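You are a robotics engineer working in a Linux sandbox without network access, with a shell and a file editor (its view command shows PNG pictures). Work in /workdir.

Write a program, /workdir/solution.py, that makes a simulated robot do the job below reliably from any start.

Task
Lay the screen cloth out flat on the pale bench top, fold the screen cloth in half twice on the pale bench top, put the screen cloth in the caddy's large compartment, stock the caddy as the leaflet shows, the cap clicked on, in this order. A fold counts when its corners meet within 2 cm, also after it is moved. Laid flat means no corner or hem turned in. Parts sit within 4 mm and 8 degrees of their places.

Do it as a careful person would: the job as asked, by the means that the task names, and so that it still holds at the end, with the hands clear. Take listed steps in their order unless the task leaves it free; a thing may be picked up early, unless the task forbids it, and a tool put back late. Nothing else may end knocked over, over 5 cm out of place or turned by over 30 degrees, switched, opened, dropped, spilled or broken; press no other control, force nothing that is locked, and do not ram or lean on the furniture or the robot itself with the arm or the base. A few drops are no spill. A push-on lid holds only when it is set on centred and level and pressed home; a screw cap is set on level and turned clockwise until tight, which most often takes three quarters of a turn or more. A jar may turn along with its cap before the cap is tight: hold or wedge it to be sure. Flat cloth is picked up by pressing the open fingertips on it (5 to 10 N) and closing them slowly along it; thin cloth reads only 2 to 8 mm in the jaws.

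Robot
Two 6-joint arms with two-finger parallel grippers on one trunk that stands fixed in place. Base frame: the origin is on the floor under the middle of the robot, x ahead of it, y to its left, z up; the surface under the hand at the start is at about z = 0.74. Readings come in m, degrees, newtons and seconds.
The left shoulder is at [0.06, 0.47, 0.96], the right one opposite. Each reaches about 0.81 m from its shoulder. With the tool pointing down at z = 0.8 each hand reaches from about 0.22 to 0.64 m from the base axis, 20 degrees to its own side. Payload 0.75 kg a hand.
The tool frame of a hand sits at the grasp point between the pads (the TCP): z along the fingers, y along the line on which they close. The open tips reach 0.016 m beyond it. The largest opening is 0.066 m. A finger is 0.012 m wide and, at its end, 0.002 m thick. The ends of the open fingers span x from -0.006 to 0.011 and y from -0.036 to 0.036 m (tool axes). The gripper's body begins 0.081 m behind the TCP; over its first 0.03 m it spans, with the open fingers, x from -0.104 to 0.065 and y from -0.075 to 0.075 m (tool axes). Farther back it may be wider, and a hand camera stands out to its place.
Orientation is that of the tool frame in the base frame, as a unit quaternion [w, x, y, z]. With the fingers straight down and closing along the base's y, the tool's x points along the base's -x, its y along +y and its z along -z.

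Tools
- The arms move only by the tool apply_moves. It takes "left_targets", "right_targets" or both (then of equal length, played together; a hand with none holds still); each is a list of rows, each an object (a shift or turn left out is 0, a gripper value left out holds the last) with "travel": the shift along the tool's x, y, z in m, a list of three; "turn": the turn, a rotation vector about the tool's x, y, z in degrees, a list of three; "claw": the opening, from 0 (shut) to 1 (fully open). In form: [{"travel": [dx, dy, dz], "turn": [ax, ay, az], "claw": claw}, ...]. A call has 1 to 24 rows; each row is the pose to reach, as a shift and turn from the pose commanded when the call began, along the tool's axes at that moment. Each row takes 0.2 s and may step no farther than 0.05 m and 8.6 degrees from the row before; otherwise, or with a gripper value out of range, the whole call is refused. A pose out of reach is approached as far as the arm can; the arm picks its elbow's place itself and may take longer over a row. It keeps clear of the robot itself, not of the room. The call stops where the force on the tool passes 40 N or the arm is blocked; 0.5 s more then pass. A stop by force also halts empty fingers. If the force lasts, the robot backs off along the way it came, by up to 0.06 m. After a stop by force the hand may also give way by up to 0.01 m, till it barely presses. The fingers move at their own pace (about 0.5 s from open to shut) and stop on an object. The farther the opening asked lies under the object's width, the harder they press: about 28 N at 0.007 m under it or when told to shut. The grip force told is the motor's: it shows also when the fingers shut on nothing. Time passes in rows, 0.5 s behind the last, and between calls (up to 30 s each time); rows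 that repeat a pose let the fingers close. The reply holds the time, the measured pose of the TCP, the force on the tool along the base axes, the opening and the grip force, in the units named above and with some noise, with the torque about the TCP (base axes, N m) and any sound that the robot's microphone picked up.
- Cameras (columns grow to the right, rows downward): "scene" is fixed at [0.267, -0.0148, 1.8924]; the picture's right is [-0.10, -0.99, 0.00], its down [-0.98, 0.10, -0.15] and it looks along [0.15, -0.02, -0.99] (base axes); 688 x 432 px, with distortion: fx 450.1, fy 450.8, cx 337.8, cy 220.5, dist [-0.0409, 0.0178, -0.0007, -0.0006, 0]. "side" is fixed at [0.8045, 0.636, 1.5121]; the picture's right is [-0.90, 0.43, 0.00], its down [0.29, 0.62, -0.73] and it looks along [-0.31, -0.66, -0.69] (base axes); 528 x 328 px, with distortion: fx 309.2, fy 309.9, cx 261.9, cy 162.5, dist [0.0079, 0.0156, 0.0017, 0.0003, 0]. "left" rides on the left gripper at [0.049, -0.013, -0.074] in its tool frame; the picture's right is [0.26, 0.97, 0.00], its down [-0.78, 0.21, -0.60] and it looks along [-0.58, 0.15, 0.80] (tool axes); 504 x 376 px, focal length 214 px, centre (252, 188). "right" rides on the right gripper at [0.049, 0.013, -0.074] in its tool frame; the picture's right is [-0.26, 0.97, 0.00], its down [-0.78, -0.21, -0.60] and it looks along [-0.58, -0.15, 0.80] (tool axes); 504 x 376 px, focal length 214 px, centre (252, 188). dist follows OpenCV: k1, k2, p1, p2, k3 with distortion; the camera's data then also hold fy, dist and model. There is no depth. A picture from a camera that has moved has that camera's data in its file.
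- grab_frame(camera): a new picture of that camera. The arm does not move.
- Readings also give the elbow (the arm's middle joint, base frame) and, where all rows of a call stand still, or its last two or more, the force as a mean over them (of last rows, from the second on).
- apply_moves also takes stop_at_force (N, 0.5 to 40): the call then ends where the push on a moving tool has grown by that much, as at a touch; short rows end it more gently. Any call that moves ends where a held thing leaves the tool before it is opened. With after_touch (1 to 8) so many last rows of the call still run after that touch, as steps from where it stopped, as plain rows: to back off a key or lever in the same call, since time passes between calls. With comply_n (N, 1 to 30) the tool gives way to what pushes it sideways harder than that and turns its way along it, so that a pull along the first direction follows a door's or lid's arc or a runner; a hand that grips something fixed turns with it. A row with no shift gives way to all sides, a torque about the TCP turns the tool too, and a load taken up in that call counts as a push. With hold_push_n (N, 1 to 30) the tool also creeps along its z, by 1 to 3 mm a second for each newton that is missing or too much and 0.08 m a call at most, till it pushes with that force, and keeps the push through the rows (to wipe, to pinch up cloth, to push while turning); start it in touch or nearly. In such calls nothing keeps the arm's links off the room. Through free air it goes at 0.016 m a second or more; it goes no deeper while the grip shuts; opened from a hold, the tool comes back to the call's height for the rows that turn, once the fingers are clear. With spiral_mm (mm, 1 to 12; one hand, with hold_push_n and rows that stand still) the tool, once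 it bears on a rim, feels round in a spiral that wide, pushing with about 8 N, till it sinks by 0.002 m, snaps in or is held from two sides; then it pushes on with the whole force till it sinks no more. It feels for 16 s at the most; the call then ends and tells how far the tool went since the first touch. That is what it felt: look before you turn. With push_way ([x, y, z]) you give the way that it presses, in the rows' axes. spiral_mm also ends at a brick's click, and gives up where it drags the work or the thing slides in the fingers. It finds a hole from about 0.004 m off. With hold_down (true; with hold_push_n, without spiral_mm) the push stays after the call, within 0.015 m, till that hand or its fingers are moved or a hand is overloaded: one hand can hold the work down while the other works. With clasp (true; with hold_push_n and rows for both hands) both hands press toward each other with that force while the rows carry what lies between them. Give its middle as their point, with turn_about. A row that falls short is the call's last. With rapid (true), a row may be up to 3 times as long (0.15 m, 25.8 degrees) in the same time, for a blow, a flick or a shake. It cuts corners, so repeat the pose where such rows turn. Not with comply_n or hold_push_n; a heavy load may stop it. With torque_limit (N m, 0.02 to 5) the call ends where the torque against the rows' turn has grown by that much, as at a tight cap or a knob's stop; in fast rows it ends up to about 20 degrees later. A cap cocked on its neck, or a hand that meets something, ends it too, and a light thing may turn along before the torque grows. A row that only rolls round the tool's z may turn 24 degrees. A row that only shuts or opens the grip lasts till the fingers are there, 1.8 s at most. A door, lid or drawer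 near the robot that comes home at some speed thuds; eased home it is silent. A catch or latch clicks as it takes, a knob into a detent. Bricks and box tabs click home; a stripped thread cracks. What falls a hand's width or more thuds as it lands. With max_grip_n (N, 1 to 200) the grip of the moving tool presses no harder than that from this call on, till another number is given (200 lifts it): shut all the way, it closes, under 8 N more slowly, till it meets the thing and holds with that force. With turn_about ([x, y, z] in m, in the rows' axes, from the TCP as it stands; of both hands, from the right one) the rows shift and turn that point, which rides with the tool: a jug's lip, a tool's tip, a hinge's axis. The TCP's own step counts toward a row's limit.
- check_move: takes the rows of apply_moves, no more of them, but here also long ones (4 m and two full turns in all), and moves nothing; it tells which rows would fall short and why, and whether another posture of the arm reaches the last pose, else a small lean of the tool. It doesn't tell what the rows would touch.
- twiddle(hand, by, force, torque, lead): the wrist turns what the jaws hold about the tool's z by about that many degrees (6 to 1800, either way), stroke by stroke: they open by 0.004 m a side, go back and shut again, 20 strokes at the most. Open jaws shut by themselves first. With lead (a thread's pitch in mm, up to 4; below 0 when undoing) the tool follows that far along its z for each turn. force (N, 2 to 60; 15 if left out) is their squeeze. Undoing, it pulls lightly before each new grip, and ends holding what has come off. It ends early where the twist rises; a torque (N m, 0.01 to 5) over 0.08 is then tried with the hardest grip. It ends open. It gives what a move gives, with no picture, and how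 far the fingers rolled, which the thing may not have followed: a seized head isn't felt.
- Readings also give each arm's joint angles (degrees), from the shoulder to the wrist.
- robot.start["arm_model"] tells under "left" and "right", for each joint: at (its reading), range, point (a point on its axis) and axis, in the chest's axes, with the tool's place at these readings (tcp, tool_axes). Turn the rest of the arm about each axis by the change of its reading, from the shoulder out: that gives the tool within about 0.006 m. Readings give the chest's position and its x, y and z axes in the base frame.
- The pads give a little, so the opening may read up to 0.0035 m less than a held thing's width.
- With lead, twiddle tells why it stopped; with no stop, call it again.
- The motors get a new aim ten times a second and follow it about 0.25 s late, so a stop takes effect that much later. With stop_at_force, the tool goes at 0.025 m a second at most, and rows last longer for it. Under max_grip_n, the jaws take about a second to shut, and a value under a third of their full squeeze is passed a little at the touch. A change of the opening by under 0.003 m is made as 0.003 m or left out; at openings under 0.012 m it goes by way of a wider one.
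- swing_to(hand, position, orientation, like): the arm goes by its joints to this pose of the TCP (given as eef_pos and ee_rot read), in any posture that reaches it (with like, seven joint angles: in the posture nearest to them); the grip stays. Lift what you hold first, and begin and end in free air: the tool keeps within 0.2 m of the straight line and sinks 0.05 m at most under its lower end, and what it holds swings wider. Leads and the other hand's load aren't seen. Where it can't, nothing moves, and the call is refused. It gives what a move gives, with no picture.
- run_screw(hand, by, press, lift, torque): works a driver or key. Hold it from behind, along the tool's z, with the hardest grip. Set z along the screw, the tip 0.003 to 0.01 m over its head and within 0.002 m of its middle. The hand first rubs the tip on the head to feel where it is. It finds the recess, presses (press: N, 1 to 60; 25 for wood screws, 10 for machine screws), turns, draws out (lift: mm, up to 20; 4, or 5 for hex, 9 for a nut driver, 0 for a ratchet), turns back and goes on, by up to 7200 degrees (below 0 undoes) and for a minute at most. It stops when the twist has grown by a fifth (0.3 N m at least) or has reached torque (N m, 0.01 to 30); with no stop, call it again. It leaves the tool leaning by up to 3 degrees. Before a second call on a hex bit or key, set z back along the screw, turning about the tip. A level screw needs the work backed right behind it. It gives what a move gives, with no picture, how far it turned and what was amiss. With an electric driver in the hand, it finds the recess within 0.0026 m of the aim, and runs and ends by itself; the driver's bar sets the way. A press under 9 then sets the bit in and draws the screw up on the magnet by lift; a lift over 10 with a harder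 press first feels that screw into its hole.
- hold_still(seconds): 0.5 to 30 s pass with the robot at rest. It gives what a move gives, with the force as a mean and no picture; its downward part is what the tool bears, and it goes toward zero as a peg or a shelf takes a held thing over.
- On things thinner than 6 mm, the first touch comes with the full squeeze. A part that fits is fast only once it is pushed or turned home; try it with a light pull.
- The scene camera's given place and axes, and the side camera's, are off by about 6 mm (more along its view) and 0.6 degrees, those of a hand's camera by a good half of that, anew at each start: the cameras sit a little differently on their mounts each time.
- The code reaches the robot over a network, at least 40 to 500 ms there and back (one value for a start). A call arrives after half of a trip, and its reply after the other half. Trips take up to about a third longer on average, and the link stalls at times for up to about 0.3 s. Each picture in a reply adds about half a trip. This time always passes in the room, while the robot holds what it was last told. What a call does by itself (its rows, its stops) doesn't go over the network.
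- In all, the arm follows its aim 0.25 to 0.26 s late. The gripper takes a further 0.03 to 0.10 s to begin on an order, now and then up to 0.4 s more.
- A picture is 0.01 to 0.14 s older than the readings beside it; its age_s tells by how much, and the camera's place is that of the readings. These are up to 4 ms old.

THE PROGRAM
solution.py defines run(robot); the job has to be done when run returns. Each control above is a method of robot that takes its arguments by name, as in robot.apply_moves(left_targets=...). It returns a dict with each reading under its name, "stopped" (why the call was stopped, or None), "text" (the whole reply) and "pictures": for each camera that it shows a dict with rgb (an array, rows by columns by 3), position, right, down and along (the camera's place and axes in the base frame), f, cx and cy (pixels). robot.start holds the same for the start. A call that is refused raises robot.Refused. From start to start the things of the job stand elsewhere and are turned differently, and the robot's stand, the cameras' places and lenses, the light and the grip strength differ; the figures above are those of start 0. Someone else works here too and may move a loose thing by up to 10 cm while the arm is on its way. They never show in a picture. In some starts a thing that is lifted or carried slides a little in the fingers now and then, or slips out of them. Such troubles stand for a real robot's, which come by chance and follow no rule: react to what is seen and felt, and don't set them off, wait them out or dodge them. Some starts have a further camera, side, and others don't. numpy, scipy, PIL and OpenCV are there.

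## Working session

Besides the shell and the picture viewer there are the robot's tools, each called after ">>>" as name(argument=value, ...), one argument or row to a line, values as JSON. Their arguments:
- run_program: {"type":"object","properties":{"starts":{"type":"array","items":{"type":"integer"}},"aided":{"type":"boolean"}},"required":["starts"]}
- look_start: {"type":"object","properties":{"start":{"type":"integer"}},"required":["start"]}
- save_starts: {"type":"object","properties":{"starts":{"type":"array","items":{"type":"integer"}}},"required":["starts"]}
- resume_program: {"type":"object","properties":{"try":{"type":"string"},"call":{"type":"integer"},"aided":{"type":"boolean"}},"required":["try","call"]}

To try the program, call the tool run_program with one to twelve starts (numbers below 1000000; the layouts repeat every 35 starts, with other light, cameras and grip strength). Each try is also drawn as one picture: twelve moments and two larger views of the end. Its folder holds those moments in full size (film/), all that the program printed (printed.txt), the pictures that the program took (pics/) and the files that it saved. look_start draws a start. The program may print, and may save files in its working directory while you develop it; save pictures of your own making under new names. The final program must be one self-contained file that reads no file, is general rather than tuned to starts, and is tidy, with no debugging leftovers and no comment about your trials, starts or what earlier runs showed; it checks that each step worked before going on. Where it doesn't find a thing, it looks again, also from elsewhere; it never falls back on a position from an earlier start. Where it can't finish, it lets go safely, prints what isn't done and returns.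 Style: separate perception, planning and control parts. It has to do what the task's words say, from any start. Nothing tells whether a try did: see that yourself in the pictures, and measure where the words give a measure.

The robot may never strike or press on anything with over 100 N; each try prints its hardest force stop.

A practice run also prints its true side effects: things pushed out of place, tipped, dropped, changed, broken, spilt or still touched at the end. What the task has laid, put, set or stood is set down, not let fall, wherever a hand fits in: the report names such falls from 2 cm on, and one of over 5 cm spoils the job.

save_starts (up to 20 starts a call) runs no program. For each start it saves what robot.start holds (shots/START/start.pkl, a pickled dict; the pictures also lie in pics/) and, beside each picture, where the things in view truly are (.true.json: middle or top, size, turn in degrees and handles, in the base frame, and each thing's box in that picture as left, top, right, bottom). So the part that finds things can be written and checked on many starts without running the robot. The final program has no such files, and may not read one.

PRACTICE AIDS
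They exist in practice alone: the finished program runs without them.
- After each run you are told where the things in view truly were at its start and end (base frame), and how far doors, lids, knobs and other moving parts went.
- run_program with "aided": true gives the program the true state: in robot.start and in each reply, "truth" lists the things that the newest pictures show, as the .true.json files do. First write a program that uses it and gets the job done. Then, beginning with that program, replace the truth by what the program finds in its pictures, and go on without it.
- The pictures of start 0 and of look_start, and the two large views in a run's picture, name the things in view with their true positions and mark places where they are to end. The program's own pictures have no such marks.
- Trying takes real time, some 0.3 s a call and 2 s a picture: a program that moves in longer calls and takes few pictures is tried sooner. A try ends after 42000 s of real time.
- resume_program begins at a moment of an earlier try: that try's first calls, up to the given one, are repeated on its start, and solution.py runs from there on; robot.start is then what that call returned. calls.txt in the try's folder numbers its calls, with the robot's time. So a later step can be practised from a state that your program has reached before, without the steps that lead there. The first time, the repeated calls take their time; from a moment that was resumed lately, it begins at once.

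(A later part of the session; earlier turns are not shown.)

```bash
cd /workdir/runs; for s in 6 28 31 34 25 26 32 23 27; do echo "== $s"; awk '/STEP fold it in half True/{p=1} p&&/pinched|hold|TR F2|MISHAP/{print} /STEP fold it in half again|MISHAP fold/{p=0}' 066_start$s/log.txt | sed -E 's/^\[[0-9]+ t[0-9]+\] //; s/ +/ /g; s/\[ /[/g; s/the fingers.*//; s/fold it in half again//' | tr '\n' ' ' | sed -E 's/hold \[0\.0*([0-9]*)\]/h\1/g; s/TR F2/\n  /g; s/MISHAP/X\n/g' | cut -c1-220; echo; done; cd ../dev; python3 z.py 4 '066_start25/s*_creased_s*.jpg' '066_start25/s*_both_l*.jpg' '066_start26/s*_both_l*.jpg' '066_start32/s*_both_l*.jpg' > /dev/null; ls ../runs/066_start{6,28,31,25,26,32}/c*.pkl | tr '\n' ' ' | sed 's#../runs/066_start##g; s/.pkl//g' | cut -c1-100
```

```text
== 6
pinched {'right': ([345.3, -27.3], -18, 0, 0.0035, [1.8, 0.6, -0.4], 9, 0)} h26 h22 X
   

== 28
pinched {'right': ([348.3, -67.8], -18, -8, 0.0037, [0.7, 0.1, 0.7], 4, 0)} h37 h21 X
   

== 31
pinched {'right': ([343.1, -92.6], -18, 0, 0.0078, [0.8, 0.7, 1.5], 9, 0)} h31 h44 h34 h41 h41 h44 h X
   pinched {'right': ([347.9, -94.1], -18, 0, 0.0044, [1.6, 0.1, 0.4], 7, 0)} h37 h2 X
   

== 34
pinched {'right': ([322.8, -67.5], -17, -8, 0.0044, [3.9, 0.1, -0.5], 7, 0)} h42 h2 X
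   

== 25
pinched {'right': ([339.4, -64.5], -17, 0, 0.0042, [1.4, 0.6, 1.2], 5, 0)} h38 h32 h29 h35 h32 h35 h32 
   start u [-118 -117 131 115] v [0 2 1 1] z [6 5 1 4] tipz 16 max 249 top 40 w [0.0032, 0.0035] 
   hang u [-17 -17 7 6] v [9 4 -3 4] z [52 51 22 45] tipz 170 max 40 top 193 w [0.0032, 0.0035] 
   laid u [104 108 141 116] v [12 9 4 12] z [1 1 5 6] tipz 13 max 37 top 36 w [0.0032, 0.0035] 

== 26
pinched {'right': ([345.3, -20.3], -18, -8, 0.0056, [1.0, 0.8, 1.7], 7, 0)} h53 h46 h43 h36 h4 h43 h4 
   start u [-125 -134 112 128] v [0 -3 -7 -1] z [12 11 6 9] tipz 16 max 262 top 34 w [0.004, 0.0043] 
   hang u [-19 -19 6 7] v [4 2 -1 9] z [42 30 36 37] tipz 169 max 27 top 186 w [0.004, 0.0043] 
   laid u [123 134 128 128] v [-1 -5 -13 -1] z [1 4 22 22] tipz 12 max 25 top 31 w [0.004, 0.004] 

== 32
pinched {'right': ([380.3, -30.9], -17, 4, 0.0049, [2.9, 1.2, 0.2], 10, 0)} h49 h46 h28 h24 h38 h38 h35 
   start u [-120 -132 135 133] v [-9 -5 8 5] z [12 1 1 14] tipz 16 max 268 top 34 w [0.0035, 0.0038] 
   hang u [-15 -4 13 29] v [7 10 9 6] z [45 27 28 39] tipz 172 max 45 top 182 w [0.0035, 0.0038] 
   laid u [117 140 144 137] v [-10 1 0 0] z [1 5 9 20] tipz 12 max 30 top 27 w [0.0038, 0.0035] 

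== 23
pinched {'right': ([320.6, -74.7], -18, -8, 0.0055, [1.8, -0.1, 0.2], 8, 0)} h53 h4 h29 h33 h31 h37 h35 
   start u [-114 -118 119 118] v [-8 -10 4 5] z [2 1 1 7] tipz 15 max 237 top 46 w [0.0035, 0.0037] 
   hang u [-10 -13 -8 14] v [-4 -7 -12 4] z [48 39 39 45] tipz 169 max 30 top 200 w [0.0035, 0.0037] 
   laid u [113 123 124 120] v [1 -5 1 7] z [3 1 1 8] tipz 14 max 15 top 44 w [0.0037, 0.0037] 

== 27
pinched {'right': ([357.9, -87.5], -18, 0, 0.0056, [0.4, -0.2, 1.2], 4, 0)} h53 h46 h38 h38 h28 h32 h38 
   start u [-139 -139 126 125] v [-6 -7 -3 -3] z [4 1 5 6] tipz 14 max 264 top 35 w [0.0038, 0.0032] 
   hang u [-25 -11 3 5] v [-1 -5 -10 -8] z [35 27 31 37] tipz 171 max 30 top 193 w [0.0038, 0.0032] 
   laid u [127 136 133 130] v [5 -4 -5 -5] z [1 6 8 9] tipz 13 max 14 top 29 w [0.0038, 0.0032] 

25/c117_f0 25/c153_f1 25/c179_f2 25/c200_f3 25/c220_f4 25/c233_f5 25/c245_f6 25/c257_f7 25/c259_f8 2
```

```bash
cd /workdir/dev; for t in t[2-9].py; do echo "$t: $(grep -oE '^def [a-z_0-9]+' $t | cut -c5- | tr '\n' ' ')"; done; cd ../runs; for r in $(seq 37 62); do d=$(ls -d 0${r}_start* | head -1); echo "$r n=$(ls -d 0${r}_start* | wc -l) $(awk '/^def layer_order|^def stage_hook|^def rejoin|^def csnap/{b=""} /^def /{b=b" "$2} END{print b}' $d/solution.py | sed -E 's/\([^ ]*//g' | cut -c1-150)"; done
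```

```text
t2.py: run 
t3.py: run 
t4.py: run 
t5.py: run 
t6.py: run 
t7.py: untuck folds run 
t8.py: run 
t9.py: start_no peek trace first lay_path pin second carry spread_once handle experiments run 
37 n=8  csnap run
38 n=1  csnap run
39 n=0 
40 n=0 
41 n=8  csnap run
42 n=1  csnap hold_pinch both run
43 n=1  csnap resync come_down lift_off stat hold_pinch drag hem via side_shot deep_fix spoil run
44 n=1  csnap film run
45 n=1  rejoin pull_apart run
46 n=8  rejoin run
47 n=1  rejoin run
48 n=1  rejoin aim_cam see run
49 n=1  rejoin aim_cam see shut go inch book_lay inspect run
50 n=1  stage_hook run
51 n=12  stage_hook
52 n=1  stage_hook untuck folds run
53 n=1  layer_order run
54 n=12  layer_order start_no peek trace first lay_path pin second carry spread_once handle experiments run
55 n=12  layer_order peek trace bar_way traced f1 f2 q spread_once handle run
56 n=1  layer_order peek trace bar_way regrip rolled best_rolled convex paying_out slip_both second run
57 n=1  layer_order peek trace bar_way regrip rolled best_rolled convex paying_out slip_both second run setup flipped edge_pinch edges
58 n=1  layer_order peek trace bar_way regrip rolled best_rolled convex paying_out slip_both second run setup flipped edge_pinch edges
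59 n=1  layer_order peek trace bar_way regrip rolled best_rolled convex paying_out slip_both second run
60 n=1  layer_order peek trace bar_way regrip rolled best_rolled convex paying_out slip_both second run
61 n=1  layer_order peek trace bar_way regrip rolled best_rolled convex paying_out slip_both second run
62 n=1  layer_order peek trace bar_way regrip rolled best_rolled convex paying_out slip_both second runls: cannot access '039_start*': No such file or directory
ls: cannot access '039_start*': No such file or directory
awk: fatal: cannot open file `/solution.py' for reading: No such file or directory
ls: cannot access '040_start*': No such file or directory
ls: cannot access '040_start*': No such file or directory
awk: fatal: cannot open file `/solution.py' for reading: No such file or directory
```

View /workdir/view/a.png

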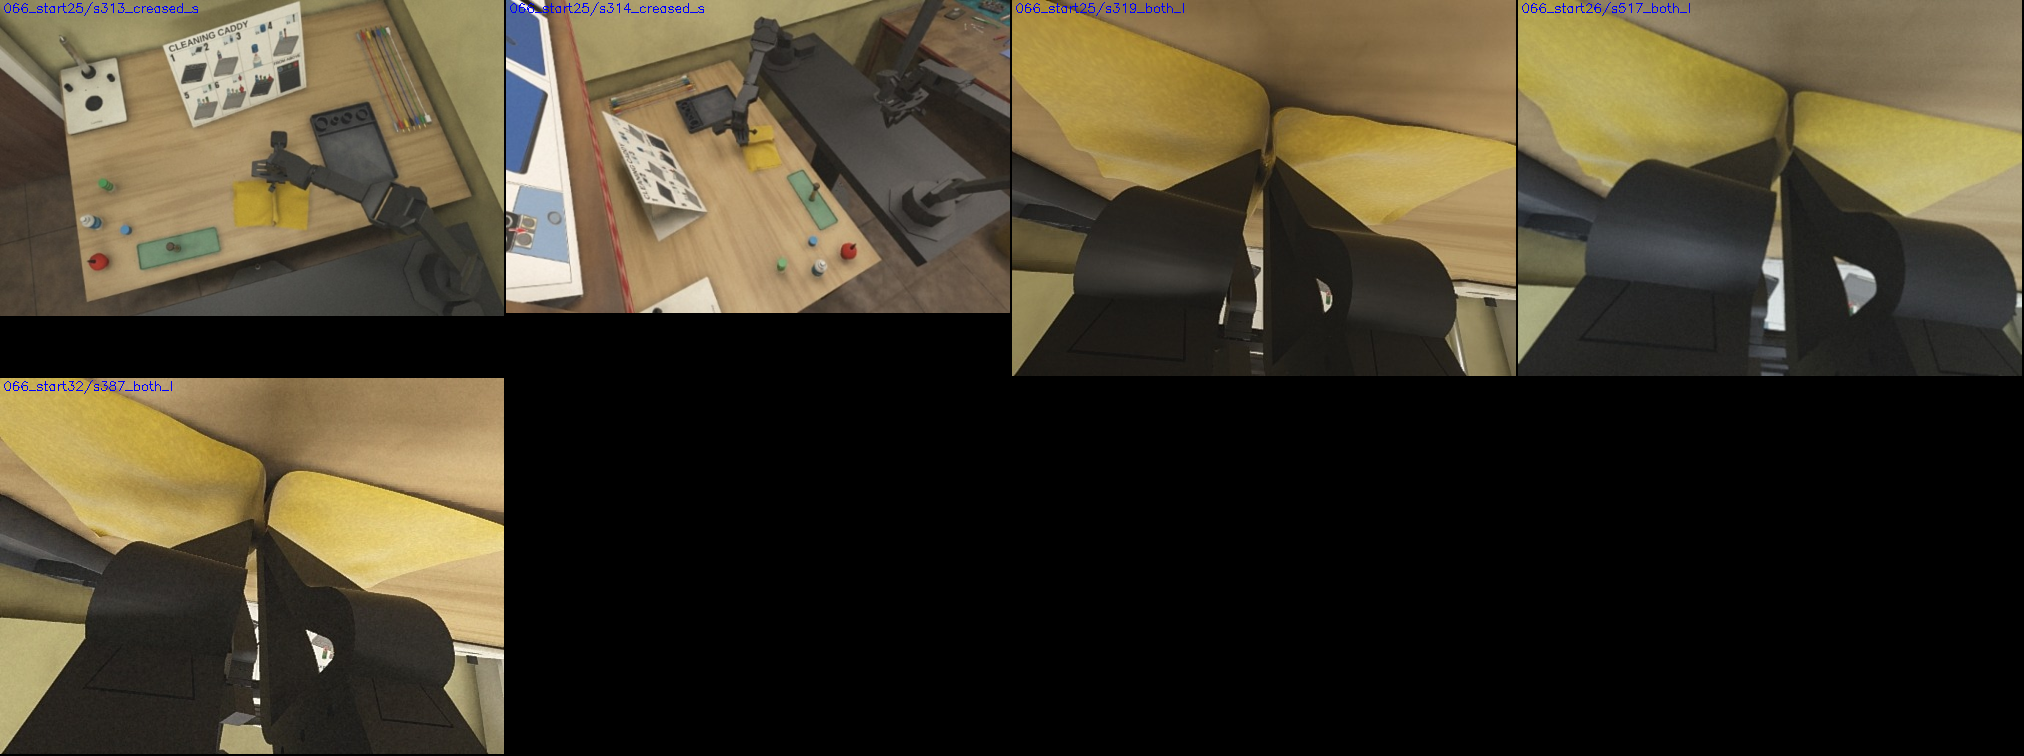

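```bash
cd /workdir; wc -l src/*.py; cat src/00_head.py src/51_cloth_skills.py src/64_fold_jobs.py src/34_plan_folds.py
```

```text
    27 src/00_head.py
   289 src/10_geometry.py
    76 src/20_percept_base.py
   197 src/21_calibration.py
   171 src/22_cloth_view.py
   339 src/23_things_view.py
   158 src/24_bench.py
    84 src/30_plan_base.py
   212 src/31_plan_hands.py
   209 src/32_plan_parts.py
   245 src/33_plan_cloth.py
   121 src/34_plan_folds.py
   268 src/50_control.py
   167 src/51_cloth_skills.py
   221 src/52_part_skills.py
    35 src/60_setup.py
   168 src/62_part_jobs.py
   164 src/63_cloth_jobs.py
    73 src/64_fold_jobs.py
    42 src/70_run.py
  3266 total
"""Spread and fold the screen cloth, put it in the caddy, and stock the caddy.

The file has five parts: geometry, perception, planning, control and the job.
Lengths are in metres, angles in degrees unless a name or a comment says otherwise.
"""
import copy
import itertools
from dataclasses import dataclass, field, replace

import cv2
import numpy as np
from scipy.ndimage import map_coordinates
from scipy.optimize import brentq, least_squares, minimize
from scipy.spatial.distance import cdist
from scipy.spatial.transform import Rotation

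BENCH_Z = 0.74
SIDES = ("left", "right")
UP = np.array([0.0, 0.0, 1.0])


class Trouble(Exception):
    """A step could not be done."""


class Mishap(Trouble):
    """Something went wrong that a fresh look and another try may mend."""


# ======================================================================================
# Control: pinching, stretching and laying the cloth
# ======================================================================================

CLOTH_HELD = 0.0009               # shut fingers read less than this when they are empty
FOUR_LAYERS = 0.0024              # and more than this with a ridge of the doubled cloth between them
LET_GO = 0.032                    # at a smaller opening the cloth clings to the fingers


def follow(rig, paths, **options):
    """Follow paths with hands that hold the cloth."""
    stopped = rig.play(paths, **options)["stopped"]
    if stopped or any(rig.arms[side].width < CLOTH_HELD for side in paths):
        raise Mishap(f"the cloth is not in the fingers, or the hand was stopped: {stopped}")


def close_slowly(rig, grips):
    """Shut the fingers over rows that all but stand still, so that they move at the rows' pace."""
    rows = max(8, round(max(grip.opening for grip in grips.values()) / 0.0055))
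    rig.play({side: [rig.arms[side].goal.shifted(UP * 0.0002 * (row % 2)) for row in range(rows + 3)] for side in grips},
             {side: np.linspace(grip.opening, 0, rows + 1)[1:] for side, grip in grips.items()})


def check_hold(rig, sides, least=CLOTH_HELD):
    log('hold', [rig.arms[side].width for side in sides])  #D
    if any(rig.arms[side].width < least for side in sides):
        raise Mishap("the fingers have not caught the cloth")


def bear_down(rig, sides, force):
    """Let the hands creep down till they press on the bench with that force."""
    return rig.play({side: [rig.arms[side].goal] * 5 for side in sides}, hold_push_n=force)


def lift_off(rig, sides, height=0.035, opening=None):
    """Lift the hands from the bench; having crept, they need their commanded poses made known again."""
    goals = {side: rig.arms[side].goal.shifted(UP * height) for side in sides}
    rig.play({side: straight(rig.arms[side].goal, goal.shifted(-UP * 0.01), count=3) for side, goal in goals.items()},
             opening and {side: opening for side in sides})
    for side, goal in goals.items():
        rig.swing(side, goal)


def come_down(rig, grips, heights=(0.012, 0.007, 0.003, 0.001)):
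    """Bring the hands over the places of some pinches, and down till they all but touch."""
    rig.travel({side: grip.hovering(rig.arms[side].errors) for side, grip in grips.items()}, openings={side: grip.opening for side, grip in grips.items()})
    stopped = rig.glide({side: grip.above(0.018) for side, grip in grips.items()}, 0.2, max_grip_n=200)["stopped"]
    if stopped or any(length(rig.arms[side].pose.tip - rig.arms[side].goal.tip) > 0.012 for side in grips):
        raise Mishap("a hand met something on its way to the cloth")
    rig.play({side: [grip.above(height) for height in heights] for side, grip in grips.items()})


def pinch(rig, grips, force=6.0, lift=0.035):
    """Press the open fingertips on the cloth, close them slowly, and lift a little.
    A hand that has missed the cloth before may have touched it with one finger only: it is rolled a little, each way in turn."""
    come_down(rig, {side: replace(grip, roll=(0, 2.5, -2.5)[rig.arms[side].misses % 3]) for side, grip in grips.items()})
    bear_down(rig, grips, force + 3 * any(rig.arms[side].misses for side in grips))
    close_slowly(rig, grips)
    log('pinched', {side: (mm(grip.place), round(grip.yaw), grip.tilt, rig.arms[side].width, mm(rig.arms[side].pose.tip - grip.above(0).tip), round(float(rig.arms[side].force[2])), rig.arms[side].misses) for side, grip in grips.items()})  #D
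    arms = [rig.arms[side] for side in grips]
    for arm in arms:
        arm.misses = arm.misses + 1 if arm.width < CLOTH_HELD else 0
    if any(arm.misses for arm in arms):
        lift_off(rig, grips, lift, LET_GO)
        raise Mishap("the fingers have not caught the cloth")
    lift_off(rig, grips, lift)
    check_hold(rig, grips)


def take_ridge(rig, side, grip, height):
    """Close the fingers, which are over it already, at that height on a ridge that stands up from the cloth."""
    rig.move(side, grip.above(height + grip.opening / 2 * np.sin(np.radians(grip.roll))), speed=0.06)
    close_slowly(rig, {side: grip})
    check_hold(rig, [side], FOUR_LAYERS)


def crease(rig, side, grips):
    """Pinch the doubled cloth at its fold, where both layers rise, and work that ridge across it grip by grip.
    If the first pinch has the upper layer only, it is made again nearer to the fold."""
    pinch(rig, {side: replace(grips[0], opening=0.05)}, 4.0, RIDGE_LIFT)
    again = [replace(grips[0], place=grips[0].place - 0.008 * direction(grips[0].yaw))] * (rig.arms[side].width < FOUR_LAYERS)
    for grip in again + grips[1:-1]:
        rig.grip({side: grip.opening})
        take_ridge(rig, side, grip, 0.012)
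        rig.move(side, grip.above(RIDGE_LIFT), speed=0.08)
    rig.grip({side: grips[-1].opening})
    take_ridge(rig, side, grips[-1], 0.014)


def scoop(rig, side, poses):
    """Take the folded cloth by its spine with a slanted hand, going through these poses as the fingers close."""
    rig.travel({side: poses[0].shifted(UP * 0.14)}, openings={side: SCOOP_WIDTHS[0]})
    rig.move(side, poses[0].shifted(UP * 0.017))
    rig.play({side: [poses[0].shifted(UP * height) for height in (0.009, 0.004, 0.001, 0)] + poses + poses[-1:] * 2},
             {side: np.r_[[SCOOP_WIDTHS[0]] * 4, SCOOP_WIDTHS]})
    check_hold(rig, [side], FOUR_LAYERS)


def stretch(rig, key, twists):
    """Draw the hands apart till the cloth between them is taut; give the bar's key then."""
    gap = lambda: length(rig.arms["left"].pose.tip - rig.arms["right"].pose.tip)
    while key[4] < 0.42:
        wider = key + [0, 0, 0, 0, 0.014]
        paths = bar_paths(rig.errors, [key, wider], twists)
        if paths is None:
            break
        follow(rig, paths)
        key = wider
        if key[4] - gap() > 0.006:
            break
    log('taut', mm(gap()), mm(key[4]), [rig.arms[side].width for side in SIDES])  #D
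    return np.r_[key[:4], gap() - TUNE['slack']]


def sweep(rig, goals, opening=0.0):
    """Press the fingertips down and take them along the bench to their goals, opening evenly on the way; then lift them."""
    shares = np.r_[[0.0] * 5, eased(12), 1.0]
    rig.play({side: [rig.arms[side].goal] * 5 + straight(rig.arms[side].goal, goal, count=12) for side, goal in goals.items()},
             {side: rig.arms[side].opening * (1 - shares) + opening * shares for side in goals}, hold_push_n=TUNE['press'])
    log('swept', {s: (a.width, mm(a.goal.tip[:2]), mm(a.pose.tip - a.goal.tip), a.force.round().tolist()) for s, a in rig.arms.items() if s in goals})  #D
    film(rig, 'swept', goals)  #D
    lift_off(rig, goals)


def draw_along(rig, presses, shifts):
    """Press on the cloth at two places and shift them: apart, to take out the pleats between, or both the same way."""
    come_down(rig, presses)
    sweep(rig, {side: rig.arms[side].goal.shifted(np.r_[shift, 0]) for side, shift in shifts.items()})


def stroke(rig, side, start, end):
    come_down(rig, {side: start})
    film(rig, 'stroke', [side])  #D
    sweep(rig, {side: end.above(0.001)}, end.opening)


def release(rig, sides):
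    """Let go of the cloth and lift the hands clear of it; give the places where they were."""
    places = np.array([rig.arms[side].pose.tip[:2] for side in sides])
    if any(rig.arms[side].opening < LET_GO for side in sides):
        rig.grip({side: LET_GO for side in sides}, rows=2)
    rig.glide({side: rig.arms[side].goal.shifted(UP * 0.05) for side in sides}, speed=0.12)
    return places


def slip_out(rig, sides):
    """Let go with slanted hands: draw the lower fingers out from under the cloth before lifting them."""
    rig.grip({side: LET_GO for side in sides}, rows=2)
    rig.glide({side: slipped_out(rig.arms[side].goal) for side in sides}, speed=0.12)


def put_down_anyhow(rig, bench):
    """After a mishap, lower whatever of the cloth is still held on to the bench and let go."""
    for side in SIDES:
        if not rig.arms[side].in_step:
            rig.resume(side)
    held = [side for side in SIDES if rig.arms[side].opening < 0.01 and rig.arms[side].width > CLOTH_HELD]
    if len(held) == 1 and rig.arms[held[0]].pose.tip[2] > SAFE_Z:
        arm = rig.arms[held[0]]
        rig.stow(*(side for side in SIDES if side not in held))
        rig.travel({arm.side: over_work_area(arm.errors, bench, arm.pose.tip[2])})
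        rig.move(arm.side, over_work_area(arm.errors, bench, BENCH_Z + 0.05))
    elif held:
        rig.glide({side: rig.arms[side].goal.shifted(UP * min(BENCH_Z + 0.05 - rig.arms[side].goal.tip[2], 0)) for side in held})
    rig.grip({side: 0.05 for side in SIDES}, rows=2)


# ======================================================================================
# The job: folding the cloth and putting it in the caddy
# ======================================================================================

def fold_once(rig, bench):
    grips, paths, way = needed(plan_first_fold(rig.errors, bench))
    pinch(rig, grips)
    follow(rig, paths)
    slip_out(rig, SIDES)
    bench.fold_faces = direction(way)


def fold_again(rig, bench):
    steps, grip, paths, way = needed(plan_second_fold(rig.errors, bench))
    crease(rig, "right", steps)
    film(rig, "creased", ["scene", "side"])  #D
    rig.travel({"left": grip.hovering(rig.errors["left"])}, openings={"left": grip.opening})
    rig.move("left", grip.above(0.055))
    take_ridge(rig, "left", grip, 0.016)
    film(rig, "both", ["left", "side"])  #D
    follow(rig, paths)
    film(rig, "laid", ["side"])  #D
    slip_out(rig, SIDES)
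    bench.fold_faces = direction(way)


def put_in_caddy(rig, bench):
    closing, path = needed(plan_carry(rig.errors["right"], bench))
    scoop(rig, "right", closing)
    follow(rig, {"right": path})
    slip_out(rig, ["right"])
    rig.move("right", rig.arms["right"].goal.shifted(UP * (SAFE_Z - rig.arms["right"].goal.tip[2])))
    bench.fold_faces = direction(bench.caddy.yaw - 90)


def lies_in_caddy(bench):
    return lies_folded(bench.cloth, 2) and bench.compartment().beside(bench.cloth.points).max() < 0.004


CLOTH_STEPS = [     # what is to be done, how, and what shows that it is done
    ("lay the cloth out flat", lay_flat, lambda bench: lies_flat(bench.cloth)),
    ("fold it in half", fold_once, lambda bench: lies_folded(bench.cloth, 1)),
    ("fold it in half again", fold_again, lambda bench: lies_folded(bench.cloth, 2) and lies_clear(bench)),
    ("put it in the caddy", put_in_caddy, lies_in_caddy)]


def put_cloth_away(rig, bench, done):
    """Go through the steps on the cloth, noting them in a list. A step that fails is tried again
    if the cloth still lies as before; otherwise the work on the cloth begins anew."""
    look_at_cloth(rig, bench)
    failures = in_a_row = 0
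    while len(done) < len(CLOTH_STEPS):
        name, step, shows = CLOTH_STEPS[len(done)]
        try:
            step(rig, bench)
            look_at_cloth(rig, bench)
            log('STEP', name, shows(bench), mm(bench.cloth.box()))  #D
            if not shows(bench):
                raise Mishap("the cloth does not lie as it should")
            done.append(name)
            in_a_row = 0
            stage_hook(rig, bench, len(done))  #D
        except Mishap as mishap:
            log('MISHAP', name, mishap)  #D
            put_down_anyhow(rig, bench)
            look_at_cloth(rig, bench)
            failures, in_a_row = failures + 1, in_a_row + 1
            if failures > 9:
                raise Trouble(mishap)
            if done and (in_a_row > 2 or not CLOTH_STEPS[len(done) - 1][2](bench)):
                done.clear()


# ======================================================================================
# Planning: folding the cloth and taking it to the caddy
#
# For each fold both hands lift the cloth by the ends of the line on which it is to
# fold, so that the halves hang side by side, and lay it down trailing.
# ======================================================================================

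FOLD_HANG, SPINE_HANG = 0.129, 0.122          # how far the cloth hangs below the fingertips in the first and the second fold
RIDGE_LIFT = 0.02
SCOOP_WIDTHS = np.linspace(0.05, 0, 11)


def ways_about(best, ways):
    return {way: ((way - best) / 18) ** 2 for way in ways}


def drawing_out(hang):
    """Ways back from the end, and heights, along which a doubled cloth is drawn over the bench, taut, before it is lowered."""
    return [(hang + 0.095, hang + 0.012), (hang + 0.03, hang - 0.018), (0.088, hang - 0.034), (0.042, 0.058), (0.0, 0.012)]


def slipped_out(pose):
    return pose.shifted(-0.05 * pose.axes[:, 2])


def tipping_over(path, way, angle):
    """The path with the hand tipping over towards the heading way as it sinks, so that the fold in its fingers lies down."""
    shares = [np.clip((BENCH_Z + 0.1 - pose.tip[2]) / 0.08, 0, 1) for pose in path]
    turn = np.radians(angle) * np.r_[direction(way + 90), 0]
    return [Pose.with_tip(pose.tip, turn_matrix(share * turn) @ pose.axes) for pose, share in zip(path, shares)]


def tipped_far(errors, paths, way, solids):
    """The paths with each hand tipping over as far as it can."""
    for side in SIDES[::-1]:
        for angle in range(45, 0, -5):
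            option = {**paths, side: tipping_over(paths[side], way, angle)}
            whole = {hand: [*path, path[-1], slipped_out(path[-1])] for hand, path in option.items()}
            if all(reach_left(errors[side], pose) > 1 for pose in whole[side]) and paths_clear(whole, solids):
                paths = option
                log('tipped', side, angle)  #D
                break
    return paths


def plan_hang_and_lay(errors, bench, grips, lifted, trail, tilts=(0, 0), wider=0.0):
    """Paths that raise the cloth by two pinches, lifted so high already, and lay it down on a trail; and their heading."""
    key, twists = bar_between(grips, lifted)
    top = np.r_[key[:2], BENCH_Z + trail.steps[0][1] + 0.033, key[3], key[4] + wider]
    rising = bar_paths(errors, [key, top], twists, tilts)
    if paths_clear(rising, bench.solids()) and (lay := plan_bar_lay(errors, bench, top, twists, trail, tilts)):
        laying = tipped_far(errors, *lay, bench.solids())
        return {side: rising[side] + laying[side] for side in SIDES}, lay[1]
    return None


def plan_first_fold(errors, bench):
    """Pinches at the two ends of a middle line of the flat cloth, paths that lay it down doubled, and their heading.
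    It is laid aslant, so that both hands can get at the line of the second fold."""
    frame, options = bench.cloth.frame(), []
    middles = (frame + np.roll(frame, 1, 0)) / 2
    for ends in middles[[[0, 2], [2, 0], [1, 3], [3, 1]]]:
        along = unit(ends[1] - ends[0])
        spots = [Spot(end + 0.014 * way, heading(along), 0, 0.04) for end, way in zip(ends, (along, -along))]
        options += itertools.islice(pinch_pairs(errors, spots, bench.solids()), 4)
    trail = Trail(drawing_out(FOLD_HANG), sheet_shape(HEM_GAP, 0.14, 0.025), ways_about(155, range(135, 181, 9)), (0.33, -0.08))
    for grips in sorted(options, key=lambda grips: sum(grip.cost for grip in grips.values())):
        if lay := plan_hang_and_lay(errors, bench, grips, 0.035, trail):
            return grips, *lay
    return None


def spine_grips(errors, bench, ends):
    """The ways to hold a ridge by its ends, the first with the left hand, which leans away to make room; best first."""
    yaw, solids = heading(ends[1] - ends[0]), bench.solids()
    angles = itertools.product(range(27, 46, 3), (0, 8, 16, 24), range(-12, 21, 4))
    for left, roll, right in sorted(angles, key=lambda three: np.abs(three) @ [1, 2, 0.7]):
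        grips = {"left": Pinch(ends[0], yaw, left, PINCH_OPENING, roll=roll), "right": Pinch(ends[1], yaw, right, 0.026)}
        holding = grips["right"].above(0.014)
        if (all(grip.possible(errors[side], solids) for side, grip in grips.items())
                and paths_apart({"left": [grips["left"].above(height) for height in (0, 0.03, 0.07, 0.11)], "right": [holding]}) > 0.012
                and transit({"left": stowed("left"), "right": holding}, {"left": grips["left"].hovering(errors["left"])}, 0.25)):
            yield grips


def plan_second_fold(errors, bench):
    """The right hand's grips from the middle of the first fold to the middle of the open side, the left hand's grip
    by the first fold, paths that lay the cloth down with its spine towards the caddy, and their heading."""
    closed, opposite = (bench.cloth.side_facing(sign * bench.fold_faces)[0] for sign in (1, -1))
    inward = unit(opposite - closed)
    places = np.linspace(closed + 0.016 * inward, opposite - 0.014 * inward, 6)
    trail = Trail(drawing_out(SPINE_HANG), sheet_shape(0.125, 0.135), ways_about(-100, range(-131, -90, 8)), (bench.corner[0] + 0.18, -0.08))
    for grips in itertools.islice(spine_grips(errors, bench, (closed + 0.02 * inward, places[-1])), 0, 12, 3):
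        if lay := plan_hang_and_lay(errors, bench, grips, RIDGE_LIFT, trail, [grip.tilt for grip in grips.values()], 0.004):
            log('F2 plan', mm(closed), round(heading(inward)), [g.tilt for g in grips.values()], [mm(p[-1].tip[:2]) for p in lay[0].values()], lay[1])  #D
            return [replace(grips["right"], place=place) for place in places], grips["left"], *lay
    return None


def slanted(place, height, way, roll):
    """The key for a hand that draws the cloth towards the heading way, rolled so that its fingers point back along it."""
    return [*place, BENCH_Z + height, way + 90, 0, -roll]


def plan_carry(errors, bench):
    """The poses in which the closing fingers take the middle of the spine, the lower one sliding under it, and a path
    that draws the cloth over the caddy's wall into the compartment. It never hangs free, so its layers stay as they lie."""
    middle, inward = bench.cloth.side_facing(bench.fold_faces)
    spine, way, box = middle - bench.cloth.depth(middle)[0] * inward, heading(-inward), bench.compartment()
    for roll in (45, 40, 35, 30, 25):
        closing = [slanted(spine + (0.024 - out) * inward, max(0.003 + up, 0.007), way, roll)
                   for out, up in np.outer(SCOOP_WIDTHS / 2, direction(roll))]
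        keys = [slanted(box.place((0, across)), height, box.yaw - 90, min(roll, most))
                for across, height, most in ((0.11, 0.06, 45), (-0.03, 0.055, 45), (-0.058, 0.02, 32))]
        paths = [hand_path(errors, rows) for rows in (closing, filled_in([closing[-1], slanted(spine, 0.05, way, roll), *keys]))]
        if all(paths_clear({errors.side: path}, bench.solids(), 0.002) for path in paths):
            log('carry plan', mm(spine), round(way), roll)  #D
            return paths
    return None
```

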